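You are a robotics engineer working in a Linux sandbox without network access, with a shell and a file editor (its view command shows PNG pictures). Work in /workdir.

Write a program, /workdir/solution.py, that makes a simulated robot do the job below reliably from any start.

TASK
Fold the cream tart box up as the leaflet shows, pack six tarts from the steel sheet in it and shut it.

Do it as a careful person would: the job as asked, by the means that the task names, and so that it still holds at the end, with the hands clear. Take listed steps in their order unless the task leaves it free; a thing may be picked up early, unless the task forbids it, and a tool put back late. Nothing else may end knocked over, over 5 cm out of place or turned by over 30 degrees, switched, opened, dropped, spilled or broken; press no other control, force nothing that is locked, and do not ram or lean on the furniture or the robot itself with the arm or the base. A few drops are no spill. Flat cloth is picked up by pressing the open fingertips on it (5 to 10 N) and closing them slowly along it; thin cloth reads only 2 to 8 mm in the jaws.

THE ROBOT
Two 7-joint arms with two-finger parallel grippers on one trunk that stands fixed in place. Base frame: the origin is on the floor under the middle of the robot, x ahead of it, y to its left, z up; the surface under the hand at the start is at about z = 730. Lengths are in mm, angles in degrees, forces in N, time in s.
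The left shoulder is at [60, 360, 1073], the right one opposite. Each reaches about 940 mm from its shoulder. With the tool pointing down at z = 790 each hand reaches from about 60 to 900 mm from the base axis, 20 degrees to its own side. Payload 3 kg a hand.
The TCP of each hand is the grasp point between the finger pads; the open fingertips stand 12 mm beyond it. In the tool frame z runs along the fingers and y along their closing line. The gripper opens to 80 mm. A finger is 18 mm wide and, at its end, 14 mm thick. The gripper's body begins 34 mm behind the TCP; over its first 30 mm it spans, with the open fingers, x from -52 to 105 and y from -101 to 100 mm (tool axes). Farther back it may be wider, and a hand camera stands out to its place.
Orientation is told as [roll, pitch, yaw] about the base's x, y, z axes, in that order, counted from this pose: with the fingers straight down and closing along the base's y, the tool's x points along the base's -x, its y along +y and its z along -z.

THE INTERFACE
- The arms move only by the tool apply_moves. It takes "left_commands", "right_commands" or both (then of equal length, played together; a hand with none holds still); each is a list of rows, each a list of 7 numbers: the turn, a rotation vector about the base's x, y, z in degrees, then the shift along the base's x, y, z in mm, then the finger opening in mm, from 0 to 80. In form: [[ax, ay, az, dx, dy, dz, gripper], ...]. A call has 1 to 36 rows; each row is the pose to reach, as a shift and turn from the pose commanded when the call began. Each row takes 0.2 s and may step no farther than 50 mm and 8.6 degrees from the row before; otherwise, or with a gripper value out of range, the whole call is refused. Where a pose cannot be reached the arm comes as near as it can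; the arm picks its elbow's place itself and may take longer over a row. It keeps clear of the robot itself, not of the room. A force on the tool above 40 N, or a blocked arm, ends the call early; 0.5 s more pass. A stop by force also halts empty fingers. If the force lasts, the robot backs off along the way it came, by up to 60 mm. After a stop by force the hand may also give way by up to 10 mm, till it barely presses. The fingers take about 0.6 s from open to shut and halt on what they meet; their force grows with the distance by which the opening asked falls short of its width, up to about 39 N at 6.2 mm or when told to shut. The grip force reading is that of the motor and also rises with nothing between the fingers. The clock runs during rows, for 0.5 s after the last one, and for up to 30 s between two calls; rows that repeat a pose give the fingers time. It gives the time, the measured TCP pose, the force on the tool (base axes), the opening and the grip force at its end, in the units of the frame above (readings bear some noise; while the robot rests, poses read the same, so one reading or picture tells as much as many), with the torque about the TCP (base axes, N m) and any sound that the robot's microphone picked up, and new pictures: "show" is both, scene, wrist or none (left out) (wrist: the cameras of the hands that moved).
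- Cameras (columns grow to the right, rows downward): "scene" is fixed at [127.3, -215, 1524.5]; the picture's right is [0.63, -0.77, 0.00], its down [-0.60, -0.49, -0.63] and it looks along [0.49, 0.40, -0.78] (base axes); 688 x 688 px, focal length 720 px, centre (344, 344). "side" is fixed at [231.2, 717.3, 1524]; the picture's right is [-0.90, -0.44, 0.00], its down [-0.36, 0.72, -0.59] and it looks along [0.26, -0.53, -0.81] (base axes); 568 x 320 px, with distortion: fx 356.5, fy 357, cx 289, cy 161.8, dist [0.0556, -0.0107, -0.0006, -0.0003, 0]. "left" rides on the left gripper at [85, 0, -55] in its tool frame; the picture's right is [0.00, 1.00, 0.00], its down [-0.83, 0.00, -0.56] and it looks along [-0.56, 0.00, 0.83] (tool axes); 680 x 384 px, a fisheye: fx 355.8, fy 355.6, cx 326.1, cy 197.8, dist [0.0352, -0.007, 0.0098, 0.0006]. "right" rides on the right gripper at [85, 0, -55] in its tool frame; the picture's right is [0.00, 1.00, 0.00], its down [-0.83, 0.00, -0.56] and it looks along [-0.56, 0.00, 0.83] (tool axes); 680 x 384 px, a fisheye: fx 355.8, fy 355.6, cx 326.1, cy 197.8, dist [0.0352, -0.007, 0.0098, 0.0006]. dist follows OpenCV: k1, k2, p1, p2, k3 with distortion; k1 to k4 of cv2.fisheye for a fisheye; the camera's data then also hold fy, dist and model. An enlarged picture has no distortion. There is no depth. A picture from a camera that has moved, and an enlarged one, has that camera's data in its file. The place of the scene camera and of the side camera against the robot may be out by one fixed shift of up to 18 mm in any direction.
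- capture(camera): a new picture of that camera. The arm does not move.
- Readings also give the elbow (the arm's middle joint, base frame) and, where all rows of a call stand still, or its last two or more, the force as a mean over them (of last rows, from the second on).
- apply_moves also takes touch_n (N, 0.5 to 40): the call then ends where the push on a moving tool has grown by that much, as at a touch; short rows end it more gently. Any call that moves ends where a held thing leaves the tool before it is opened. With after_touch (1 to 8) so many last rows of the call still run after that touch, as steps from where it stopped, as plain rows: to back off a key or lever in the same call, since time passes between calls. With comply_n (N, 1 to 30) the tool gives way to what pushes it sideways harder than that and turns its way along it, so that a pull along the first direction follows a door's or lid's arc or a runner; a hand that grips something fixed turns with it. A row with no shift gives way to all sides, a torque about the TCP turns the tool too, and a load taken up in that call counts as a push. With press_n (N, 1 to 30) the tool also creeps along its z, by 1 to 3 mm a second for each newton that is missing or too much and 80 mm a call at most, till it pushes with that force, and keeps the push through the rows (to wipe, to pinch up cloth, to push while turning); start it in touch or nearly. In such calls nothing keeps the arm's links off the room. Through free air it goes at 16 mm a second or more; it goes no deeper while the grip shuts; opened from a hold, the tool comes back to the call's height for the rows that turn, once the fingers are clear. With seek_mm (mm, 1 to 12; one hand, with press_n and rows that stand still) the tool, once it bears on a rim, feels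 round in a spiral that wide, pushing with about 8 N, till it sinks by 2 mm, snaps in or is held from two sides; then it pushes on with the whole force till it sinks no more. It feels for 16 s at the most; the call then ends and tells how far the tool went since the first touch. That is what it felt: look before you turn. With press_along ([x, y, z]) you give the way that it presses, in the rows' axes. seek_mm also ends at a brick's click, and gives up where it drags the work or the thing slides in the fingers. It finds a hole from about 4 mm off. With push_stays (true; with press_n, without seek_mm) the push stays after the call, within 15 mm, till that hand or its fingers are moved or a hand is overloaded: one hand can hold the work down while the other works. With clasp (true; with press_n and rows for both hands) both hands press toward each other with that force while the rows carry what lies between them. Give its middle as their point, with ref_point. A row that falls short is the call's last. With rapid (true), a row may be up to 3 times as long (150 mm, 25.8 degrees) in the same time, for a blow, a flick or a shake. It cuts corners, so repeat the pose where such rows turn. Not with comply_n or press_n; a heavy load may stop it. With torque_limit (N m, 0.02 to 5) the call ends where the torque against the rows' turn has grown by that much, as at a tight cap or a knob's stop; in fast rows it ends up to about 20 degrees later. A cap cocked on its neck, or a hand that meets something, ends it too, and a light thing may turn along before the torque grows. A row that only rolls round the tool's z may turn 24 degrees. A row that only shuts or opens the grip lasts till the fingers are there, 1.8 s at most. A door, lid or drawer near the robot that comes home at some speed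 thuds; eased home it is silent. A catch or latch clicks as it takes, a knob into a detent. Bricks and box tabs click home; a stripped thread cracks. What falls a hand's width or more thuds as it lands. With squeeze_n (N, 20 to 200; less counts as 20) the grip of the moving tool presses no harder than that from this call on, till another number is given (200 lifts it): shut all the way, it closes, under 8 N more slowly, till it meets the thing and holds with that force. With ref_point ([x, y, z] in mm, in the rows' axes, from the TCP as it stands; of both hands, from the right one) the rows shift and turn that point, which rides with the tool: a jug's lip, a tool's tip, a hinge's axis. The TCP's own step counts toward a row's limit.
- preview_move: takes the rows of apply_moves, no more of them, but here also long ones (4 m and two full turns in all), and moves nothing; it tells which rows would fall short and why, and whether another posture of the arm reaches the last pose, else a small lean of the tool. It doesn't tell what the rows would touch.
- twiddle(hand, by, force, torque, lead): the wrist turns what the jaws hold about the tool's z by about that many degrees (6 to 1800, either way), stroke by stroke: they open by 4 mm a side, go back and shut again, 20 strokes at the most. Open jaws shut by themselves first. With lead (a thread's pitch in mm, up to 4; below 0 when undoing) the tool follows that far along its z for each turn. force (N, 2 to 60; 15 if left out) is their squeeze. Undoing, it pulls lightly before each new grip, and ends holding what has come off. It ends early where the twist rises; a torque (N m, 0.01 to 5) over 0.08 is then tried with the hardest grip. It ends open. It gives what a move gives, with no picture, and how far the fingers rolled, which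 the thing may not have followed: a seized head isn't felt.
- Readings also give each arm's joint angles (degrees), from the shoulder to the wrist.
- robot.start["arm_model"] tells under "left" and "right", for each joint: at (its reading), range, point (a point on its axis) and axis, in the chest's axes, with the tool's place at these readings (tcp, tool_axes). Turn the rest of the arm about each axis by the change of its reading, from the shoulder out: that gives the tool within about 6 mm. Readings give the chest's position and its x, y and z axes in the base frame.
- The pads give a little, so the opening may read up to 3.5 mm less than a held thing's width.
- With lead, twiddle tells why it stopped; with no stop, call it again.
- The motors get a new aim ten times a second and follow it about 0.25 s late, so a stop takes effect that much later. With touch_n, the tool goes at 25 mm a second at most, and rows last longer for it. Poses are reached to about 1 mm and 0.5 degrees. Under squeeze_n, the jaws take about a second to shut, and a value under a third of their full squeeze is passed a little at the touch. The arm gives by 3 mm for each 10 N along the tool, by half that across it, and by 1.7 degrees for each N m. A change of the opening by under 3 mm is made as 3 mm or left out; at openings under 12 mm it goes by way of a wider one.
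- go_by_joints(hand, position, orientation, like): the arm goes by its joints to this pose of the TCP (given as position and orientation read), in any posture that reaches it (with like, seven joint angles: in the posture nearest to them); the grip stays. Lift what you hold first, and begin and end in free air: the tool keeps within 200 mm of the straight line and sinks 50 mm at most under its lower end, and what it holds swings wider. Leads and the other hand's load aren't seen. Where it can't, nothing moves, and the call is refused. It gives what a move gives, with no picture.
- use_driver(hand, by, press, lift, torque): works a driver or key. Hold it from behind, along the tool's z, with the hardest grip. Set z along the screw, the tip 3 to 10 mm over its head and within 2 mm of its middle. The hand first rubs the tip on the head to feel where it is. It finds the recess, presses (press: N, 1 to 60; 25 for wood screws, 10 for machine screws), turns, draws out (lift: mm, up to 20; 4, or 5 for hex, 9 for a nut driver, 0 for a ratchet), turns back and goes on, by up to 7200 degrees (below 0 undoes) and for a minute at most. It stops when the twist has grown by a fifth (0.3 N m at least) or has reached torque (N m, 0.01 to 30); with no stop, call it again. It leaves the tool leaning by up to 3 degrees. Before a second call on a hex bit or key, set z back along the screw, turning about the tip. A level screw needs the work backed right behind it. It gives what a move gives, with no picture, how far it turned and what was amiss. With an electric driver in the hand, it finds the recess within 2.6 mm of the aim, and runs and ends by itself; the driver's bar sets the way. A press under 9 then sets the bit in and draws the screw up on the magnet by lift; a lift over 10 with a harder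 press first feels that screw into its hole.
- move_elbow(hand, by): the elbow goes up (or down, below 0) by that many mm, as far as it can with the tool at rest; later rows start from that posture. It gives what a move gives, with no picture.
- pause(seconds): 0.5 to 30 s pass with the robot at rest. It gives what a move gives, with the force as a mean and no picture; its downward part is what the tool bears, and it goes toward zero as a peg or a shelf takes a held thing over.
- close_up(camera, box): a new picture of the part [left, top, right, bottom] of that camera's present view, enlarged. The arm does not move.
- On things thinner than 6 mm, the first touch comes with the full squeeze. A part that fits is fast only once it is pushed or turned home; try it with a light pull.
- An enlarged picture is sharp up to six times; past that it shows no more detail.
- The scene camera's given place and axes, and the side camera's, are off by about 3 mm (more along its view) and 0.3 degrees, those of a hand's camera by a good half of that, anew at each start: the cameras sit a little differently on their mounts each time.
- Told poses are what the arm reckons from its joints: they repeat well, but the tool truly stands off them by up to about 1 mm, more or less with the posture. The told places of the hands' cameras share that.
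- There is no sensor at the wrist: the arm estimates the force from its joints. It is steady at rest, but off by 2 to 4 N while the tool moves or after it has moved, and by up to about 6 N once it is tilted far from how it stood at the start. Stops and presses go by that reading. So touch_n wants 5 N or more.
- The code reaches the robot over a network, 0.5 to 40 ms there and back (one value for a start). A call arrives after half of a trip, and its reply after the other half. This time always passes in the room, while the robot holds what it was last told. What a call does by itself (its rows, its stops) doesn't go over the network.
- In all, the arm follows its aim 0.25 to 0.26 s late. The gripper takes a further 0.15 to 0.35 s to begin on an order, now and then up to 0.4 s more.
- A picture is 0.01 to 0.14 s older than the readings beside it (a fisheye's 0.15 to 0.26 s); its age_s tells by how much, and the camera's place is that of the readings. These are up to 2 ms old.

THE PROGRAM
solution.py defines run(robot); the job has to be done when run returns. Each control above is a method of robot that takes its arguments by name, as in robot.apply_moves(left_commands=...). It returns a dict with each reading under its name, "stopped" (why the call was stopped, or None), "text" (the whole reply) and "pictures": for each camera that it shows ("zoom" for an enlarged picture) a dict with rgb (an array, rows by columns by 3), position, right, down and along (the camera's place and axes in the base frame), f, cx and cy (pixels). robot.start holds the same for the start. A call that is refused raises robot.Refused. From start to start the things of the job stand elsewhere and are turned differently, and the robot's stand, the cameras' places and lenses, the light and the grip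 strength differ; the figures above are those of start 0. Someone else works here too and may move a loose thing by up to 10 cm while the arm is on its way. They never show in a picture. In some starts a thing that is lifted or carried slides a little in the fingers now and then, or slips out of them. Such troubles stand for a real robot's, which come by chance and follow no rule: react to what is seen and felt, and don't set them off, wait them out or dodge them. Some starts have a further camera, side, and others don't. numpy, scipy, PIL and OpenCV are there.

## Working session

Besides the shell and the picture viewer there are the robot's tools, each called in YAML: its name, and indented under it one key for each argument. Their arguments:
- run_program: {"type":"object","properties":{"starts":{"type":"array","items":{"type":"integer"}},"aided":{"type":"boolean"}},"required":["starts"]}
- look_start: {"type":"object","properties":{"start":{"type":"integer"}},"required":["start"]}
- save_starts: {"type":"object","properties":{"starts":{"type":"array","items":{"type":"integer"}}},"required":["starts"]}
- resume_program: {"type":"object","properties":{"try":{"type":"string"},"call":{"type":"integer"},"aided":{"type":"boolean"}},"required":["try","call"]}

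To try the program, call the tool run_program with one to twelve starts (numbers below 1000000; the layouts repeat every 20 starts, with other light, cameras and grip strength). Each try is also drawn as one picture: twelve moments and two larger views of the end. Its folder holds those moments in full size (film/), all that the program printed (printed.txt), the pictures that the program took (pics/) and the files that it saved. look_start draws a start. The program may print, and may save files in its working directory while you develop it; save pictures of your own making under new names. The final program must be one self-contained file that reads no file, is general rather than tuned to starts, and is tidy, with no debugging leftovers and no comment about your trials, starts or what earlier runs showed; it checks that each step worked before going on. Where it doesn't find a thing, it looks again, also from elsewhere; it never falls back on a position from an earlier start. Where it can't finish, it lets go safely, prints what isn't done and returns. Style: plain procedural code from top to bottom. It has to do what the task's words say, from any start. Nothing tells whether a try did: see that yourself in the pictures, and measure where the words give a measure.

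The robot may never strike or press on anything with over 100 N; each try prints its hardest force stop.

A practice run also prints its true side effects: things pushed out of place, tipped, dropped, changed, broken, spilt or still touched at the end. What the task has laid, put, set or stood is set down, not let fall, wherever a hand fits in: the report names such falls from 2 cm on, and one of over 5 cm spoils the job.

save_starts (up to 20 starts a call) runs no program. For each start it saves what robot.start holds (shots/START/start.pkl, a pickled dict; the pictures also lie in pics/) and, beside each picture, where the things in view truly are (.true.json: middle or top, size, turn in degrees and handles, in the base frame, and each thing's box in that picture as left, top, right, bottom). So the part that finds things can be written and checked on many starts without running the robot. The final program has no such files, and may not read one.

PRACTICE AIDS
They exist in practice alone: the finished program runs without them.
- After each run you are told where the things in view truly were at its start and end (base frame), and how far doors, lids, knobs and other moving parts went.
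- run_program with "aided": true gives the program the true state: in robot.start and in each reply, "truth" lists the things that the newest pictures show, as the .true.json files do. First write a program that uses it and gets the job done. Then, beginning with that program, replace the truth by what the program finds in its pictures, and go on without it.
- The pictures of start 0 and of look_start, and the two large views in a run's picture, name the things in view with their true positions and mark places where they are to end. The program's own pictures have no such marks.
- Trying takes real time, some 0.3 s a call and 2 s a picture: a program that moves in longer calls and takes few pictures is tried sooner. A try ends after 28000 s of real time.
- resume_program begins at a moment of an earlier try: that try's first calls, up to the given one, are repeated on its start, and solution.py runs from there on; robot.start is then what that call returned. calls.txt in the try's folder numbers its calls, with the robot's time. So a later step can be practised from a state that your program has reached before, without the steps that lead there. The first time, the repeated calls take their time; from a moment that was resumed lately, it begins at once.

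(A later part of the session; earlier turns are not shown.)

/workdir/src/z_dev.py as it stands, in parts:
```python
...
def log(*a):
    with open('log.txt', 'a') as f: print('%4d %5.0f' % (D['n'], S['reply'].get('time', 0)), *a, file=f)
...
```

run_program:
  starts: [26,25,20,33]
  aided: true

```text
start 26: the program ran to its end; ended at 415 s after 194 calls; force stops 0; side effects: none; picture: runs/070_start26/film.png
truly, at the start (base frame, mm): cream tart box middle [495.0, 252.0, 731.0], turned 2.0 degrees; tart middle [569.0, -103.0, 744.0], turned -48.0 degrees; cream tart box inside top [495.0, 253.0, 733.0], turned 2.0 degrees; tart middle [506.0, -19.0, 744.0], turned 27.0 degrees; tart middle [579.0, -29.0, 744.0], turned -23.0 degrees; tart middle [651.0, -39.0, 744.0], turned -73.0 degrees; tart middle [496.0, -93.0, 744.0], turned 2.0 degrees; tart middle [641.0, -113.0, 744.0], turned -98.0 degrees; steel sheet middle [574.0, -66.0, 734.0], turned 82.0 degrees; cream tart box right side middle [609.0, 256.0, 731.0], turned to 0.0 degrees (shut 90.0, open 0.0); cream tart box front wall middle [498.0, 152.0, 731.0], turned to -0.0 degrees (shut 90.0, open 0.0); cream tart box back wall middle [491.0, 351.0, 731.0], turned to -0.0 degrees (shut 90.0, open 0.0); cream tart box right front ear middle [612.0, 154.0, 731.0], turned to -0.0 degrees (shut 90.0, open 0.0); cream tart box wall top middle [499.0, 126.0, 731.0], turned to -0.0 degrees (shut 90.0, open 0.0); cream tart box right back ear middle [605.0, 354.0, 731.0], turned to 0.0 degrees (shut 90.0, open 0.0); cream tart box inner wall middle [500.0, 101.0, 731.0], turned to 0.0 degrees (shut 90.0, open 0.0)
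truly, at the end (base frame, mm): cream tart box middle [413.0, 227.0, 731.0], turned 17.0 degrees; tart middle [569.0, -103.0, 744.0], turned -48.0 degrees; cream tart box inside top [412.0, 228.0, 733.0], turned 17.0 degrees; tart middle [506.0, -19.0, 744.0], turned 27.0 degrees; tart middle [579.0, -29.0, 744.0], turned -23.0 degrees; tart middle [651.0, -39.0, 744.0], turned -73.0 degrees; tart middle [496.0, -93.0, 744.0], turned 2.0 degrees; tart middle [641.0, -113.0, 744.0], turned -98.0 degrees; cream tart box left front ear middle [368.0, 133.0, 760.0], turned to 83.4 degrees (shut 90.0, open 0.0); cream tart box left side middle [319.0, 199.0, 753.0], turned to 75.8 degrees (shut 90.0, open 0.0); cream tart box lid middle [357.0, 412.0, 732.0], turned to -0.0 degrees (shut 90.0, open 0.0); cream tart box right back ear middle [458.0, 320.0, 758.0], turned to 82.5 degrees (shut 90.0, open 0.0); cream tart box front wall middle [441.0, 131.0, 732.0], turned to 0.0 degrees (shut 90.0, open 0.0); cream tart box left back ear middle [321.0, 279.0, 759.0], turned to 82.3 degrees (shut 90.0, open 0.0); cream tart box right lid wing middle [456.0, 444.0, 732.0], turned to 0.3 degrees (shut 90.0, open 0.0); cream tart box wall top middle [448.0, 107.0, 732.0], turned to -0.0 degrees (shut 90.0, open 0.0)
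truly, parts that move: cream tart box right side turns from 90 (shut) to 0 (open) degrees: 0 at the start, 0 to 135.4 on the way, 80.8 at the end; cream tart box front wall turns from 90 (shut) to 0 (open) degrees: -0 at the start, -0 to 0.1 on the way, 0 at the end; cream tart box back wall turns from 90 (shut) to 0 (open) degrees: -0 at the start, -0.3 to 0.1 on the way, 0 at the end; cream tart box right front ear turns from 90 (shut) to 0 (open) degrees: -0 at the start, -1.3 to 0.1 on the way, -1.1 at the end; cream tart box wall top turns from 90 (shut) to 0 (open) degrees: -0 at the start, -0.1 to -0 on the way, -0 at the end; cream tart box right back ear turns from 90 (shut) to 0 (open) degrees: 0 at the start, -2.2 to 141.6 on the way, 82.5 at the end; cream tart box inner wall turns from 90 (shut) to 0 (open) degrees: 0 at the start, 0 to 0.1 on the way, 0.1 at the end; cream tart box lid turns from 90 (shut) to 0 (open) degrees: 0 at the start, 0 to 0.1 on the way, -0 at the end
Not done: the box cannot be made out

start 25: the program ran to its end; ended at 79 s after 51 calls; force stops 3, the hardest at 40 N; side effects: none; picture: runs/070_start25/film.png
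truly, at the start (base frame, mm): cream tart box middle [411.0, 174.0, 731.0], turned -2.0 degrees; tart middle [553.0, -94.0, 744.0], turned -74.0 degrees; cream tart box inside top [412.0, 176.0, 733.0], turned -2.0 degrees; tart middle [409.0, -72.0, 744.0], turned 26.0 degrees; tart middle [397.0, -145.0, 744.0], turned 1.0 degrees; tart middle [470.0, -156.0, 744.0], turned -49.0 degrees; tart middle [481.0, -83.0, 744.0], turned -24.0 degrees; tart middle [542.0, -167.0, 744.0], turned -99.0 degrees; cream tart box right side middle [526.0, 171.0, 731.0], turned to 0.0 degrees (shut 90.0, open 0.0); cream tart box right back ear middle [528.0, 270.0, 731.0], turned to 0.0 degrees (shut 90.0, open 0.0); cream tart box right front ear middle [522.0, 69.0, 731.0], turned to -0.0 degrees (shut 90.0, open 0.0); leaflet middle [703.0, 292.0, 863.0], turned -96.0 degrees; cream tart box back wall middle [414.0, 274.0, 731.0], turned to -0.0 degrees (shut 90.0, open 0.0); cream tart box front wall middle [409.0, 75.0, 731.0], turned to -0.0 degrees (shut 90.0, open 0.0); cream tart box wall top middle [408.0, 49.0, 731.0], turned to -0.0 degrees (shut 90.0, open 0.0); basket middle [455.0, -375.0, 748.0], turned -90.0 degrees
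truly, at the end (base frame, mm): cream tart box middle [422.0, 405.0, 732.0], turned 31.0 degrees; tart middle [553.0, -94.0, 744.0], turned -74.0 degrees; cream tart box inside top [421.0, 406.0, 733.0], turned 31.0 degrees; tart middle [409.0, -72.0, 744.0], turned 26.0 degrees; tart middle [397.0, -145.0, 744.0], turned 1.0 degrees; tart middle [470.0, -156.0, 744.0], turned -49.0 degrees; tart middle [481.0, -83.0, 744.0], turned -24.0 degrees; tart middle [542.0, -167.0, 744.0], turned -99.0 degrees; cream tart box back wall middle [371.0, 490.0, 732.0], turned to -0.0 degrees (shut 90.0, open 0.0); cream tart box left front ear middle [377.0, 259.0, 732.0], turned to -0.0 degrees (shut 90.0, open 0.0); cream tart box right back ear middle [469.0, 548.0, 732.0], turned to -0.0 degrees (shut 90.0, open 0.0); cream tart box right side middle [520.0, 463.0, 732.0], turned to -0.0 degrees (shut 90.0, open 0.0); cream tart box inner wall middle [500.0, 276.0, 732.0], turned to -0.0 degrees (shut 90.0, open 0.0); cream tart box lid middle [323.0, 570.0, 732.0], turned to 0.0 degrees (shut 90.0, open 0.0); cream tart box wall top middle [487.0, 297.0, 732.0], turned to -0.0 degrees (shut 90.0, open 0.0); cream tart box front wall middle [473.0, 320.0, 732.0], turned to 0.1 degrees (shut 90.0, open 0.0)
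truly, parts that move: cream tart box right side turns from 90 (shut) to 0 (open) degrees: 0 at the start, 0 to 0.1 on the way, -0 at the end; cream tart box right back ear turns from 90 (shut) to 0 (open) degrees: 0 at the start, 0 to 0.1 on the way, -0 at the end; cream tart box right front ear turns from 90 (shut) to 0 (open) degrees: -0 at the start, -0 to -0 on the way, -0 at the end; cream tart box back wall turns from 90 (shut) to 0 (open) degrees: -0 at the start, -0 to -0 on the way, -0 at the end; cream tart box front wall turns from 90 (shut) to 0 (open) degrees: -0 at the start, -0 to 0.1 on the way, 0.1 at the end; cream tart box wall top turns from 90 (shut) to 0 (open) degrees: -0 at the start, -0 to -0 on the way, -0 at the end; cream tart box right lid wing turns from 90 (shut) to 0 (open) degrees: 0 at the start, 0 to 0.2 on the way, 0.2 at the end; cream tart box lid flap turns from 90 (shut) to 0 (open) degrees: 0 at the start, 0 to 0 on the way, 0 at the end
Trouble: stopped in row 10 (right hand): the force on the tool passed its limit at 40 N (the readings are from after the stop); the commanded pose is now the measured one
Trouble: stopped in row 20 (right hand): the force on the tool passed its limit at 40 N (the readings are from after the stop); the commanded pose is now the measured one
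Trouble: stopped in row 7 (right hand): the force on the tool passed its limit at 40 N (the readings are from after the stop); the commanded pose is now the measured one
Not done: the right side does not stay up

start 20: the program ran to its end; ended at 300 s after 128 calls; force stops 0; side effects: none; picture: runs/070_start20/film.png
truly, at the start (base frame, mm): cream tart box middle [540.0, 284.0, 731.0], turned -22.0 degrees; tart middle [479.0, 15.0, 744.0], turned 94.0 degrees; cream tart box inside top [540.0, 286.0, 733.0], turned -22.0 degrees; tart middle [557.0, -53.0, 744.0], turned 169.0 degrees; tart middle [484.0, -59.0, 744.0], turned 119.0 degrees; tart middle [630.0, -48.0, 744.0], turned -141.0 degrees; tart middle [624.0, 26.0, 744.0], turned -166.0 degrees; tart middle [552.0, 21.0, 744.0], turned 144.0 degrees; cream tart box back wall middle [577.0, 376.0, 731.0], turned to -0.0 degrees (shut 90.0, open 0.0); cream tart box lid middle [613.0, 463.0, 731.0], turned to 0.0 degrees (shut 90.0, open 0.0); cream tart box left back ear middle [472.0, 419.0, 731.0], turned to 0.0 degrees (shut 90.0, open 0.0); cream tart box left lid wing middle [518.0, 505.0, 731.0], turned to 0.0 degrees (shut 90.0, open 0.0); cream tart box right back ear middle [683.0, 332.0, 731.0], turned to 0.0 degrees (shut 90.0, open 0.0); cream tart box right lid wing middle [710.0, 426.0, 731.0], turned to 0.0 degrees (shut 90.0, open 0.0); basket middle [605.0, -275.0, 748.0], turned -90.0 degrees; cream tart box left side middle [434.0, 327.0, 731.0], turned to 0.0 degrees (shut 90.0, open 0.0)
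truly, at the end (base frame, mm): cream tart box middle [523.0, 279.0, 732.0], turned 34.0 degrees; tart middle [479.0, 15.0, 744.0], turned 94.0 degrees; cream tart box inside top [522.0, 281.0, 733.0], turned 34.0 degrees; tart middle [557.0, -53.0, 744.0], turned 169.0 degrees; tart middle [484.0, -59.0, 744.0], turned 119.0 degrees; tart middle [630.0, -48.0, 744.0], turned -141.0 degrees; tart middle [624.0, 26.0, 744.0], turned -166.0 degrees; tart middle [552.0, 21.0, 744.0], turned 144.0 degrees; cream tart box left back ear middle [404.0, 313.0, 756.0], turned to 35.4 degrees (shut 90.0, open 0.0); cream tart box right back ear middle [549.0, 414.0, 754.0], turned to -1.1 degrees (shut 90.0, open 0.0); cream tart box right lid wing middle [502.0, 500.0, 732.0], turned to 0.2 degrees (shut 90.0, open 0.0); cream tart box lid middle [417.0, 441.0, 732.0], turned to 0.1 degrees (shut 90.0, open 0.0); cream tart box left side middle [444.0, 227.0, 754.0], turned to 80.3 degrees (shut 90.0, open 0.0); cream tart box left lid wing middle [328.0, 385.0, 732.0], turned to 0.2 degrees (shut 90.0, open 0.0); cream tart box back wall middle [469.0, 362.0, 732.0], turned to -0.1 degrees (shut 90.0, open 0.0); cream tart box lid flap middle [367.0, 515.0, 732.0], turned to 0.2 degrees (shut 90.0, open 0.0)
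truly, parts that move: cream tart box back wall turns from 90 (shut) to 0 (open) degrees: -0 at the start, -0.7 to 0.1 on the way, -0.1 at the end; cream tart box lid turns from 90 (shut) to 0 (open) degrees: 0 at the start, 0 to 0.1 on the way, 0.1 at the end; cream tart box left back ear turns from 90 (shut) to 0 (open) degrees: 0 at the start, -3.3 to 69.2 on the way, 35.4 at the end; cream tart box left lid wing turns from 90 (shut) to 0 (open) degrees: 0 at the start, 0 to 0.2 on the way, 0.2 at the end; cream tart box right back ear turns from 90 (shut) to 0 (open) degrees: 0 at the start, -3.5 to 0.1 on the way, -1.1 at the end; cream tart box right lid wing turns from 90 (shut) to 0 (open) degrees: 0 at the start, 0 to 0.2 on the way, 0.2 at the end; cream tart box left side turns from 90 (shut) to 0 (open) degrees: 0 at the start, 0 to 136 on the way, 80.3 at the end; cream tart box left front ear turns from 90 (shut) to 0 (open) degrees: -0 at the start, -3.3 to 0.1 on the way, -1 at the end
Trouble: a hand fell short of its aim
Not done: a hand fell short of its aim

start 33: the program ran to its end; ended at 232 s after 92 calls; force stops 0; side effects: none; picture: runs/070_start33/film.png
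truly, at the start (base frame, mm): cream tart box middle [538.0, 154.0, 731.0], turned 34.0 degrees; tart middle [364.0, -165.0, 744.0], turned 94.0 degrees; cream tart box inside top [537.0, 155.0, 733.0], turned 34.0 degrees; tart middle [432.0, -192.0, 744.0], turned 144.0 degrees; tart middle [391.0, -96.0, 744.0], turned 69.0 degrees; tart middle [500.0, -218.0, 744.0], turned -166.0 degrees; tart middle [527.0, -149.0, 744.0], turned 169.0 degrees; tart middle [459.0, -123.0, 744.0], turned 119.0 degrees; cream tart box right side middle [632.0, 218.0, 731.0], turned to 0.0 degrees (shut 90.0, open 0.0); basket middle [455.0, -425.0, 748.0], turned -90.0 degrees; cream tart box right back ear middle [576.0, 299.0, 731.0], turned to 0.0 degrees (shut 90.0, open 0.0); cream tart box right front ear middle [690.0, 134.0, 731.0], turned to -0.0 degrees (shut 90.0, open 0.0); steel sheet middle [446.0, -157.0, 734.0], turned -111.0 degrees; cream tart box back wall middle [482.0, 236.0, 731.0], turned to -0.0 degrees (shut 90.0, open 0.0); cream tart box front wall middle [594.0, 72.0, 731.0], turned to -0.0 degrees (shut 90.0, open 0.0); cream tart box wall top middle [609.0, 50.0, 731.0], turned to -0.0 degrees (shut 90.0, open 0.0)
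truly, at the end (base frame, mm): cream tart box middle [481.0, 189.0, 732.0], turned 20.0 degrees; tart middle [364.0, -165.0, 744.0], turned 94.0 degrees; cream tart box inside top [481.0, 191.0, 733.0], turned 20.0 degrees; tart middle [432.0, -192.0, 744.0], turned 144.0 degrees; tart middle [391.0, -96.0, 744.0], turned 69.0 degrees; tart middle [500.0, -218.0, 744.0], turned -166.0 degrees; tart middle [527.0, -149.0, 744.0], turned 169.0 degrees; tart middle [459.0, -123.0, 744.0], turned 119.0 degrees; cream tart box front wall middle [515.0, 96.0, 732.0], turned to 0.0 degrees (shut 90.0, open 0.0); cream tart box lid middle [415.0, 371.0, 731.0], turned to 0.0 degrees (shut 90.0, open 0.0); cream tart box right lid wing middle [512.0, 409.0, 732.0], turned to 0.1 degrees (shut 90.0, open 0.0); cream tart box wall top middle [524.0, 72.0, 732.0], turned to -0.0 degrees (shut 90.0, open 0.0); cream tart box left front ear middle [409.0, 55.0, 732.0], turned to -0.0 degrees (shut 90.0, open 0.0); cream tart box left side middle [374.0, 150.0, 732.0], turned to 2.3 degrees (shut 90.0, open 0.0); cream tart box inner wall middle [533.0, 48.0, 732.0], turned to -0.0 degrees (shut 90.0, open 0.0); cream tart box back wall middle [447.0, 283.0, 732.0], turned to -0.0 degrees (shut 90.0, open 0.0)
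truly, parts that move: cream tart box right side turns from 90 (shut) to 0 (open) degrees: 0 at the start, 0 to 0.2 on the way, 0.2 at the end; cream tart box right back ear turns from 90 (shut) to 0 (open) degrees: 0 at the start, 0 to 0.2 on the way, 0.2 at the end; cream tart box right front ear turns from 90 (shut) to 0 (open) degrees: -0 at the start, -0 to 0.1 on the way, 0.1 at the end; cream tart box back wall turns from 90 (shut) to 0 (open) degrees: -0 at the start, -0 to 0.1 on the way, -0 at the end; cream tart box front wall turns from 90 (shut) to 0 (open) degrees: -0 at the start, -0 to -0 on the way, 0 at the end; cream tart box wall top turns from 90 (shut) to 0 (open) degrees: -0 at the start, -0 to -0 on the way, -0 at the end; cream tart box right lid wing turns from 90 (shut) to 0 (open) degrees: 0 at the start, 0 to 0.1 on the way, 0.1 at the end; cream tart box lid flap turns from 90 (shut) to 0 (open) degrees: 0 at the start, 0 to 0 on the way, 0 at the end
Not done: the right side does not stay up
```

```bash
cd /workdir; cat > lg.sh <<'E'
#!/bin/bash
for d in runs/$1*; do echo "== $d"; grep -v '     fit' $d/log.txt | sed -e "s/{'left': array.*//" -e 's/out of reach, approached as far as the arm can//' | cut -c1-${2:-190}; done
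E
chmod +x lg.sh; ./lg.sh 070
```

```text
== runs/070_start20
   0     0 STEP 0 survey 
  11    15   survey (540.0 282.8 -22.5)  TRUE (540 284 -22 t0)  edge 390.0 wall 832.0 leaflet [748. 196.   2.] [554.5 -17.3] [147.8  77. ] 
  11    15 STEP 1 do_flap right side
  11    15   slide to [553. 284.  27.]
  22    38   located moved 38.9 (546.8 287.2 14.6)  | TRUE (546 289 15 t0) 
  22    38   room 6
  45   104   located moved 1.0 (551.0 286.8 14.7) rs=4 | TRUE (550 289 15 t0) rs=3
  45   104   room 11
  62   157    !!  ['right hand : row 10 (row 10: the arm would meet the other arm; short by 4.0 mm and 1.0 degrees)']
  69   171   located moved 1.4 (554.0 288.0 14.8) rs=80 | TRUE (553 290 15 t0) rbe=-1 rs=81 rfe=-1
  69   171 STEP 2 do_flap left side
  69   171   carry to [529. 317.  24.]
  80   189   located moved 2.9 (529.7 315.9 23.3) rs=80 | TRUE (528 319 24 t0) rbe=-1 rs=81 rfe=-1
  80   189   room 17
 103   252   located moved 2.2 (528.0 317.0 23.9) rs=80 ls=80 | TRUE (527 320 24 t0) rbe=-1 lbe=-1 rs=81 rfe=-1 lfe=-1 ls=81
 103   252 STEP 3 do_ear right back ear
 103   252   carry to [508. 281.  33.]
 114   272   located moved 1.9 (508.1 281.7 32.6) rs=80 ls=80 | TRUE (507 284 33 t0) rbe=-1 lbe=-1 rs=81 rfe=-1 lfe=-1 ls=81
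 114   272   room 19
 123   285    !!  ['right hand : row 9 (row 9: the arm would meet the other arm; short by 7.0 mm and 5.0 degrees)']
 123   288 PRINT Trouble: a hand fell short of its aim
 125   292    !!  ['right hand : row 4 (row 4: the arm would meet the other arm; short by 14.0 mm and 6.0 degrees)']
 127   298    !!  ['right hand : row 1 (row 1: the arm would meet the other arm; short by 37.0 mm and 0.0 degrees)']
 128   300 PRINT Not done: a hand fell short of its aim
== runs/070_start25
   0     0 STEP 0 survey 
  12    16   survey (411.1 173.8 -1.6)  TRUE (411 174 -2 t0)  edge 238.0 wall 732.0 leaflet [608. 304.  -6.] [ 474.6 -118.5] [ 75.  145.6] 
  12    16 STEP 1 do_flap right side
  12    16   slide to [422. 410.  33.]
  18    27    !! stopped in row 10 (right hand): the force on the tool passed its limit at 40 N (the readings are from after the stop); the commanded pose is now the m []
  18    29 PRINT Trouble: stopped in row 10 (right hand): the force on the tool passed its limit at 40 N (the readings are from after the stop); the commanded pose is now the measured one
  26    40   located moved 51.3 (414.7 217.2 8.0)  | TRUE (415 218 8 t0) 
  26    40   slide to [422. 410.  33.]
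  32    48    !! stopped in row 20 (right hand): the force on the tool passed its limit at 40 N (the readings are from after the stop); the commanded pose is now the m []
  32    52 PRINT Trouble: stopped in row 20 (right hand): the force on the tool passed its limit at 40 N (the readings are from after the stop); the commanded pose is now the measured one
  40    62   located moved 171.3 (425.7 376.1 24.6) rs=-2 | TRUE (426 377 25 t0) 
  40    62   slide to [422. 410.  33.]
  46    69    !! stopped in row 7 (right hand): the force on the tool passed its limit at 40 N (the readings are from after the stop); the commanded pose is now the me []
  46    71 PRINT Trouble: stopped in row 7 (right hand): the force on the tool passed its limit at 40 N (the readings are from after the stop); the commanded pose is now the measured one
  50    77   located moved 33.6 (421.8 403.8 31.1) rs=-1 | TRUE (422 405 31 t0) 
  51    79 PRINT Not done: the right side does not stay up
== runs/070_start26
   0     0 STEP 0 survey 
  11    14   survey (495.3 251.7 2.2)  TRUE (495 252 2 t0)  edge 338.0 wall 784.0 leaflet [752. 228.  -2.] [573.4 -65.4] [ 73.8 147.1] 
  11    14 STEP 1 do_flap right side
  11    14   slide to [510. 251.  16.]
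  21    31   located moved 6.2 (507.7 253.0 13.9)  | TRUE (507 253 14 t0) 
  21    31   slide to [510. 254.  16.]
  31    45   located moved 1.4 (509.8 254.0 15.6)  | TRUE (510 254 15 t0) 
  31    45   room 22
  54   111   located moved 1.1 (512.7 254.9 15.8) rs=79 | TRUE (512 254 16 t0) rbe=-1 rfe=-1 rs=80
  54   111 STEP 2 do_flap left side
  54   111   carry to [438. 239.  16.]
  65   129   located moved 1.2 (438.4 238.1 15.8) rs=79 | TRUE (438 238 16 t0) rbe=-1 rfe=-1 rs=80
  65   129   room 30
  88   196   located moved 1.0 (437.0 239.7 16.1) rs=79 ls=8 | TRUE (436 239 16 t0) ls=7 rbe=-1 rfe=-1 rs=80
  88   196   room 30
 111   262   located moved 0.5 (436.6 240.9 16.1) rs=79 ls=80 | TRUE (436 240 16 t0) ls=81 lfe=-1 lbe=-1 rbe=-1 rfe=-1 rs=80
 111   262 STEP 3 do_ear right back ear
 111   262   carry to [471. 242.  19.]
 122   280   located moved 2.3 (472.9 241.6 19.2) rs=79 ls=80 | TRUE (473 241 19 t0) ls=81 lfe=-1 lbe=-1 rbe=-1 rfe=-1 rs=80
 122   280   room 21
 133   306    !!  ['right hand : row 8 (row 8: the arm would meet the other arm; short by 13.0 mm and 0.0 degrees)']
 140   318   located moved 0.7 (473.1 242.2 19.2) rs=79 ls=80 rbe=82 | TRUE (473 241 19 t0) ls=81 lfe=-1 lbe=-1 rbe=82 rfe=-1 rs=76
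 140   318 STEP 4 do_ear left back ear
 140   318   room 21
 155   353   located moved 2.9 (475.2 243.0 19.5) rs=79 ls=80 rbe=82 lbe=82 | TRUE (473 242 19 t0) ls=77 lfe=-1 lbe=83 rbe=82 rfe=-1 rs=76
 155   353 STEP 5 do_ear right front ear
 155   353   room 19
 171   384   located moved 0.8 (475.8 242.5 19.5) rs=79 ls=80 rbe=82 lbe=82 rfe=82 | TRUE (474 242 19 t0) ls=77 lfe=-1 lbe=82 rbe=82 rfe=83 rs=76
 171   384 STEP 6 do_ear left front ear
 171   384   carry to [411. 227.  16.]
 194   415 PRINT Not done: the box cannot be made out
== runs/070_start33
   0     0 STEP 0 survey 
  12    15   survey (537.6 152.9 34.5)  TRUE (538 154 34 t0)  edge 238.0 wall 680.0 leaflet [720.  32.   2.] [ 444.7 -157.1] [ 73.4 144.7] 
  12    15 STEP 1 do_flap right side
  12    15   slide to [458. 194.  16.]
  22    34   located moved 19.2 (471.3 188.2 19.3)  | TRUE (472 189 19 t0) 
  22    34   room 38
  45    99   located moved 1.8 (474.2 188.7 19.5) rs=-1 | TRUE (475 189 20 t0) 
  45    99   room 42
  68   164   located moved 1.1 (477.8 188.4 19.8)  | TRUE (479 189 20 t0) rs=1
  68   164   room 44
  91   230   located moved 1.4 (480.3 188.8 19.9) rs=1 | TRUE (481 189 20 t0) rs=2
  92   232 PRINT Not done: the right side does not stay up
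```

```bash
cd /workdir; m(){ awk -v a=$2 -v b=$3 '$1>=a && $1<=b' runs/$1/moves.txt | sed -e 's/  */ /g' -e 's/\[ /[/g'| cut -c1-170; echo; }; declare -f m > fn.sh; m 070_start33 23 41; m 070_start26 66 84; m 070_start25 13 19; m 070_start20 115 128
```

```text
24 39.8 go L* [61.3 40.2 75.2] F [0.2 0.5 -0.4] g79.5/0.0 q3 34 ey 390 | R* [-150.2 -24.9 74.9] F [0.8 0.1 1.2] g60.0/0.1 q3 -7 ey -171 | 
27 41.4 press_down L* [62.7 39.5 5.8] F [0.3 1.5 0.1] g79.5/0.1 q3 23 ey 394 | R [-150.6 -24.9 75.2] F [-0.2 0.5 1.5] g60.0/0.1 q3 -7 ey -171 | 
28 42.9 press_down L* [62.2 39.5 3.1] F [-4. 5.1 20.1] g79.2/0.1 q3 23 ey 393 | R [-150.7 -24.8 75.3] F [0.2 0.3 1.5] g60.0/0.0 q3 -7 ey -171 | 
29 43.6 press_down L* [62.3 39.4 3. ] F [-5.2 6.2 25.5] g79.2/0.1 q3 23 ey 393 | R [-150.9 -25. 75.3] F [-0.1 0.3 1.5] g60.0/0.0 q3 -7 ey -171 | 
30 45.1 skim_height L [62.3 39.4 3. ] F [-5.1 5.7 25.5] g79.2/0.1 q3 23 ey 393 | R* [-151.2 -25.1 2.5] F [0.1 1.3 0.1] g60.0/0.1 q3 -4 ey -135 | 
31 47.0 skim_height L [62.3 39.3 3. ] F [-4.9 5.7 25.2] g79.2/0.0 q3 23 ey 393 | R* [-151.2 -24.7 0.2] F [-0.3 2. 3.9] g60.0/0.2 q3 -5 ey -134 | 
32 48.1 skim_height L [62.3 39.3 3. ] F [-5. 5.9 25.6] g79.2/0.1 q3 23 ey 393 | R* [-151.5 -24.9 1.7] F [1.7 1.2 -1. ] g60.0/0.1 q3 -4 ey -135 | 
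33 50.0 fold_flap L [65.1 39.2 3.1] F [1.7 3.1 21.3] g79.2/0.0 q3 23 ey 393 | R* [-141.2 -25.6 0.8] F [-11.7 -1.5 4.6] g59.8/0.0 q3 -4 ey -134 | 
34 55.0 fold_flap L [66.4 39.1 3.1] F [3.8 2.5 21. ] g79.2/0.0 q3 22 ey 393 | R* [-117.4 -25.2 34.8] F [2.9 -0.9 -0.8] g60.0/0.2 q3 -19 ey -126 | 
35 57.9 fold_flap L [66.4 39.1 3.1] F [3.9 2.2 20.8] g79.2/0.1 q3 22 ey 393 | R* [-153. -25.3 5.2] F [0.7 1.1 0.1] g60.0/0.0 q3 -19 ey -113 | 
36 59.4 fold_flap L [62.3 39.3 3.1] F [3.5 2.6 21.4] g79.2/0.0 q3 22 ey 393 | R* [-143.2 -25.3 4.2] F [0.6 1.1 -0.5] g60.0/0.0 q3 -18 ey -112 | 
37 64.5 fold_flap L [62.2 39.4 3.1] F [3.5 2.7 21.3] g79.2/0.1 q3 22 ey 393 | R* [-74.4 -25.3 24. ] F [1.6 1.6 -1.2] g60.0/0.1 q3 -16 ey -117 | 
39 87.5 fold_flap L [61.9 39.3 3.1] F [2.9 2.3 20.8] g79.2/0.0 q3 22 ey 393 | R* [-127.9 -24.7 75.2] F [1.3 0.9 -0.9] g60.0/0.0 q3 -8 ey -164 | 
40 88.8 lift_off L* [63. 40.2 7.1] F [-0.4 1.9 -1.1] g79.5/0.2 q3 24 ey 396 | R [-127.1 -25.1 75.1] F [1.7 0. -0.8] g60.0/0.0 q3 -8 ey -164 | 
41 90.1 lift_off L* [62.5 40.4 82.3] F [1.5 1.2 -0.2] g79.5/0.0 q3 37 ey 395 | R [-126.8 -25.1 74.9] F [1.5 0.2 -0.2] g60.0/0.1 q3 -8 ey -164 | 

67 138.3 go L* [150. 25. 75.4] F [-0.2 0.2 -0.3] g60.0/0.1 q3 -121 ey 521 | R* [-61.7 -39.2 75.1] F [0. 0.1 1.2] g80.0/0.1 q3 -1 ey -144 | 
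70 140.0 press_down L [149.9 25. 75.5] F [-0.7 0.2 -0.2] g60.0/0.1 q3 -121 ey 521 | R* [-61.3 -40.4 6.3] F [1.6 0.3 -0.1] g80.0/0.0 q3 -1 ey -119 | 
71 141.5 press_down L [149.7 24.8 75.7] F [-0.6 0.3 -0.2] g60.0/0.1 q3 -121 ey 521 | R* [-61.4 -39.5 3.2] F [-1.5 -3.8 15. ] g79.8/0.0 q3 -1 ey -119 | 
72 142.4 press_down L [149.6 24.8 75.8] F [-0.7 0.2 -0.2] g60.0/0.1 q3 -121 ey 521 | R* [-61.1 -39.2 3.1] F [-4.1 -6.2 23.5] g79.8/0.1 q3 -1 ey -118 | 
73 144.0 skim_height L* [150.2 24.7 2.6] F [0.4 -0.5 -0.1] g60.0/0.0 q3 -132 ey 525 | R [-61. -38.9 3. ] F [-3.5 -5. 23.2] g79.8/0.0 q3 -1 ey -118 | 
74 145.9 skim_height L* [150.6 24.9 0.2] F [-0.9 0.9 3.1] g59.8/0.1 q3 -133 ey 521 | R [-60.9 -38.8 3. ] F [-3.1 -4.8 22.8] g79.8/0.0 q3 -1 ey -118 | 
75 147.0 skim_height L* [150.4 24.9 0.9] F [-0.4 -0.3 -0.6] g60.0/0.0 q3 -132 ey 522 | R [-60.9 -38.7 3. ] F [-2.9 -4.8 22.8] g79.8/0.0 q3 -1 ey -118 | 
76 148.9 fold_flap L* [142.8 27.7 2.3] F [17.5 3.1 -0.4] g60.0/0.1 q3 -132 ey 522 | R [-61.9 -38.2 3.4] F [-6.3 -5.2 24.9] g79.8/0.0 q3 -1 ey -119 | 
77 153.9 fold_flap L* [117.3 24.6 35.5] F [0.3 1.1 -1. ] g60.0/0.0 q3 -123 ey 537 | R [-61.9 -37.7 3.4] F [-4.8 -2.9 23.3] g79.8/0.0 q3 -1 ey -118 | 
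78 156.8 fold_flap L* [152.3 25.3 4.9] F [-1.8 -0.8 -0.5] g60.0/0.0 q3 -127 ey 536 | R [-61.9 -37.5 3.2] F [-4.8 -2.5 23.7] g79.8/0.0 q3 -1 ey -118 | 
79 158.1 fold_flap L* [143.7 25. 4.5] F [3.6 -1.1 -0.9] g60.0/0.0 q3 -128 ey 535 | R [-61.1 -39.2 3.2] F [-4.4 -2.8 23.3] g79.8/0.0 q3 -1 ey -118 | 
80 163.2 fold_flap L* [74.3 24.9 24. ] F [0.9 0.6 -0.7] g60.0/0.0 q3 -123 ey 540 | R [-61.1 -38.9 3.2] F [-3.9 -1.9 23. ] g79.8/0.0 q3 -1 ey -118 | 
82 186.3 fold_flap L* [126.6 25.2 74.6] F [-0.5 -1.2 0. ] g60.0/0.0 q3 -120 ey 520 | R [-60.1 -38.7 3.1] F [-1. 0.4 20.5] g79.8/0.0 q3 -1 ey -118 | 
83 187.6 lift_off L [127.1 24.8 74.9] F [0.7 -0.8 -0.5] g60.0/0.1 q3 -120 ey 520 | R* [-62.4 -40.1 6.6] F [1.2 0.9 1.3] g80.0/0.0 q3 -1 ey -120 | 
84 188.9 lift_off L [127.1 24.8 74.9] F [0.6 -0.8 -0.5] g60.0/0.1 q3 -120 ey 520 | R* [-62.6 -40.5 83.1] F [2.3 -0.2 1.3] g80.0/0.0 q3 -1 ey -147 | 

13 23.7 go L* [40.3 100.5 72.3] F [0.3 1. -1. ] g0.0/33.4 q3 -25 ey 298 | R* [-118.7 -102.7 73. ] F [-1.7 0.4 -1.4] g0.0/32.4 q3 2 ey -203 | 
16 25.4 slide L* [40.1 99.6 6.9] F [-0.5 -0. -1.2] g0.0/32.6 q3 -9 ey 274 | R* [-118. -102.6 7. ] F [-3.6 1.8 -1.5] g0.0/33.1 q3 2 ey -162 | 
17 26.7 slide L* [40.3 99.1 3.4] F [-3.2 0.8 7.9] g0.0/33.4 q3 -7 ey 280 | R* [-117.6 -102.6 3.3] F [-2. -1.4 7.8] g0.0/33.4 q3 2 ey -159 | 
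18 29.0 slide L* [17.9 142.7 3.4] F [-2. -0.7 6. ] g0.0/33.6 q3 -4 ey 305 | R* [-96.1 -87.2 3.5] F [-1.2 -2.7 4.9] g9.9/0.1 q3 4 ey -159 | 
19 32.4 let_go L* [18.2 142.5 99.2] F [-0.3 1.9 -1.3] g0.0/32.9 q3 -27 ey 345 | R* [-95.7 -87.7 99.4] F [-2.3 1.1 -2.7] g28.2/0.0 q3 6 ey -213 | 

116 279.8 go L* [68. 171. 74.] F [0.6 -0.9 -2.5] g79.8/0.0 q3 -22 ey 362 | R* [-116.8 115.8 77.5] F [-0.7 -0. 0.6] g0.0/0.0 q3 -10 ey -88 | 
119 281.5 press_down L* [68.5 168.8 6.8] F [1.3 -1.9 -2.3] g79.8/0.1 q3 -9 ey 372 | R [-116.8 115.8 77.7] F [-0.2 -0.2 -0.3] g0.0/0.0 q3 -10 ey -88 | 
120 283.0 press_down L* [68.5 169.6 3.1] F [-2.4 1.9 17.8] g79.8/0.3 q3 -8 ey 373 | R [-116.9 115.8 77.6] F [-1.7 -0.6 -1.2] g0.0/0.1 q3 -10 ey -88 | 
121 283.7 press_down L* [68.6 169.6 3. ] F [-3. 2.3 20.3] g79.8/0.3 q3 -8 ey 373 | R [-116.9 115.8 77.6] F [-1.7 -0.4 -1.3] g0.0/0.0 q3 -10 ey -88 | 
122 285.4 fold_ear L [68.6 169.5 3. ] F [-2.8 2.1 19.5] g79.8/0.4 q3 -8 ey 373 | R* [-116.8 115.9 11.4] F [0.7 -0.7 -0.2] g0.0/0.0 q3 -10 ey -68 | 
123 287.7 fold_ear L [68.7 169.5 3. ] F [-2.7 1.9 19.8] g79.8/0.5 q3 -8 ey 373 | R* [-65. 110.8 11.3] F [-0.3 0.6 -1.4] g0.0/0.0 q3 -4 ey -67 | 
124 292.1 let_go L* [67.8 169.3 91.6] F [0.5 -0.2 -1.3] g79.8/0.0 q3 -47 ey 327 | R* [-64.7 110.7 100.6] F [-0.6 -1.1 0.1] g0.0/0.1 q3 -4 ey -86 | 
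125 295.5 go L* [68.5 170.3 198.7] F [0.6 -2.2 -3.2] g79.8/0.0 q3 -103 ey 203 | R* [-64.3 109.9 200.7] F [-0.4 0. 0. ] g20.1/0.1 q3 -3 ey -109 | 
126 298.0 let_go L* [68.5 170.3 198.7] F [0.6 -2.3 -3.2] g79.8/0.0 q3 -103 ey 203 | R* [-64.3 110. 200.8] F [0.5 -1. 0.3] g79.8/0.0 q3 -3 ey -109 | 
127 298.8 go L [68.5 170.3 198.7] F [0.6 -2.3 -3.2] g79.8/0.1 q3 -103 ey 203 | R* [-64.4 109.9 203.8] F [1. 0.1 -0.2] g79.8/0.1 q3 -3 ey -109 | 
128 300.5 let_go L* [68.5 170.3 198.7] F [0.7 -2.3 -3.2] g79.8/0.1 q3 -103 ey 203 | R* [-64.4 109.9 203.8] F [0.9 0.1 -0.4] g79.8/0.1 q3 -3 ey -109 | 
```

```bash
cd /workdir; . fn.sh; m 070_start25 27 33; m 070_start25 41 47; grep fit runs/070_start26/log.txt | tail -8; m 070_start26 171 194; tail -3 runs/070_start25/printed.txt | cut -c1-200
```

```text
27 44.5 go L* [40.1 99.9 72.5] F [0.5 2.3 -0.5] g0.0/28.5 q3 -13 ey 334 | R* [-117.9 -102.4 72.8] F [0.4 1.1 0.8] g0.0/28.9 q3 5 ey -193 | 
30 46.1 slide L* [39.4 100.1 7.7] F [-0.5 1.5 -0.1] g0.0/28.7 q3 -3 ey 322 | R* [-118.1 -103. 7.8] F [-1.8 0.9 0.5] g0.0/29.5 q3 4 ey -158 | 
31 47.5 slide L* [39.6 100. 3.3] F [-2.2 2.9 8.4] g0.0/28.3 q3 -2 ey 323 | R* [-117.8 -102.7 3.4] F [-1.4 -1.5 5.5] g0.0/29.6 q3 4 ey -156 | 
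32 51.8 slide L* [28.1 276.9 3.3] F [-1.9 0.7 4.4] g0.0/28.2 q3 -1 ey 417 | R* [-47.2 30.2 3.5] F [-1.4 0.9 -0.4] g0.0/2.8 q3 8 ey -111 | 
33 54.7 let_go L* [28.5 276.3 99.3] F [-0.7 0.6 -2.1] g0.0/28.3 q3 -14 ey 390 | R* [-46.3 29.8 100.1] F [-1.1 0.7 -3.3] g0.0/0.0 q3 10 ey -140 | 

41 65.8 go L* [117.6 100.2 73.6] F [0.4 0.9 -1.1] g0.0/33.3 q3 -1 ey 414 | R* [-118.3 -102.2 72.3] F [-0.2 -0.1 -0.7] g0.0/33.0 q3 -3 ey -118 | 
44 67.4 slide L* [118.4 99.9 6.1] F [-0.7 1.9 0.1] g0.0/33.4 q3 -1 ey 430 | R* [-117.5 -103.1 7.7] F [-0.6 2.1 0.5] g0.0/33.5 q3 -2 ey -98 | 
45 68.8 slide L* [118.6 100.2 3.3] F [-2.3 2.4 7.1] g0.0/33.0 q3 -1 ey 431 | R* [-117.8 -103.3 3.6] F [-3.2 -0.5 6.7] g0.0/33.3 q3 -2 ey -97 | 
46 70.7 slide L* [110.8 138.9 3.4] F [0.1 2.6 0.2] g0.0/33.3 q3 -1 ey 446 | R* [-99.3 -89.6 3.7] F [-1.7 1.3 -1. ] g0.0/0.3 q3 -1 ey -92 | 
47 73.6 let_go L* [111.1 138.5 99.3] F [-0. 1.7 -2.3] g0.0/33.6 q3 -2 ey 415 | R* [-99.5 -89.4 100. ] F [-1.8 1.9 -2.2] g0.0/0.0 q3 -1 ey -120 | 

 155   353      fit (475.2 243.0 19.5)  n 202 spread 0.30 contra 0.14
 158   357      fit (474.1 242.2 19.2)  n 468 spread 0.10 contra 0.01
 171   384      fit (475.8 242.5 19.5)  n 236 spread 0.32 contra 0.05
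 176   392      fit (475.7 242.5 19.6)  n 159 spread 0.28 contra 0.00
 184   406      fit (413.4 226.5 16.7)  n 208 spread 0.31 contra 0.18
 187   408      fit (413.0 226.9 16.7)  n 209 spread 0.31 contra 0.17
 190   410      fit (412.7 227.0 16.7)  n 209 spread 0.29 contra 0.17
 193   413      fit (412.8 227.0 16.6)  n 210 spread 0.30 contra 0.17
172 387.8 go L [36. 193.4 280.1] F [0. 0. -0.7] g79.8/0.0 q3 -2 ey 354 | R* [-190.2 -370.6 289.7] F [1. 0.2 0. ] g80.0/0.1 q3 -12 ey -401 | 
174 392.0 go L* [92.1 20.5 75. ] F [0.7 -0.7 0.2] g35.8/0.1 q3 8 ey 353 | R [-190.1 -370.6 289.7] F [0.1 0.3 0.1] g80.0/0.1 q3 0 ey -378 | 
177 393.5 pinch_side L* [91.8 19.6 15.9] F [0. -1.1 0.4] g35.8/0.0 q3 6 ey 349 | R [-190.2 -370.6 289.7] F [-0.2 0.4 0.3] g80.0/0.0 q3 0 ey -378 | 
178 396.2 pinch_side L* [91.7 19.9 15.9] F [0.6 -0.8 -0.9] g2.8/31.0 q3 6 ey 350 | R [-190.2 -370.5 289.7] F [-0.2 0.6 0.3] g80.0/0.0 q3 0 ey -378 | 
179 398.3 carry L* [27.1 21.5 17.3] F [-0.7 0.1 -0.4] g2.8/31.1 q3 6 ey 340 | R [-190.1 -370.6 289.7] F [-0.1 0.4 0.3] g80.0/0.1 q3 0 ey -378 | 
180 401.1 release_side L* [91.8 20. 89.4] F [0.6 -1. -1.6] g35.8/0.1 q3 11 ey 346 | R [-100.2 -384.4 289.7] F [0.4 0.5 -0.2] g80.0/0.0 q3 0 ey -378 | 
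181 404.6 go L* [27.3 195.3 280. ] F [-0.1 1.6 -1.4] g79.6/0.0 q3 -4 ey 350 | R* [-47.7 -63.6 280.3] F [0.7 0.4 -0.5] g80.0/0.0 q3 18 ey -244 | 
185 407.8 go L* [27.4 196.2 280.2] F [-0.2 0.6 -1.5] g79.6/0.0 q3 -4 ey 350 | R* [-47.5 -63.6 280.8] F [-0. 0.9 0.4] g80.0/0.0 q3 2 ey -235 | 
188 410.2 go L* [29.1 195.4 279.2] F [0.1 0.5 -1.4] g79.6/0.0 q3 -4 ey 351 | R* [-48.8 -63.3 279.4] F [-0.1 1.2 1.1] g80.0/0.0 q3 2 ey -235 | 
191 412.9 go L* [29.4 195. 280. ] F [0.3 0.7 -1.3] g79.6/0.0 q3 -4 ey 350 | R* [-48.4 -63.3 279.7] F [0.1 0.5 1. ] g80.0/0.0 q3 2 ey -236 | 
194 415.3 let_go L* [29.3 195.2 280. ] F [0.3 0.7 -1.3] g79.6/0.0 q3 -4 ey 350 | R* [-48.5 -63.1 279.8] F [0.2 0.5 0.9] g80.0/0.0 q3 2 ey -236 | 

Trouble: stopped in row 20 (right hand): the force on the tool passed its limit at 40 N (the readings are from after the stop); the commanded pose is now the measured one
Trouble: stopped in row 7 (right hand): the force on the tool passed its limit at 40 N (the readings are from after the stop); the commanded pose is now the measured one
Not done: the right side does not stay up
```

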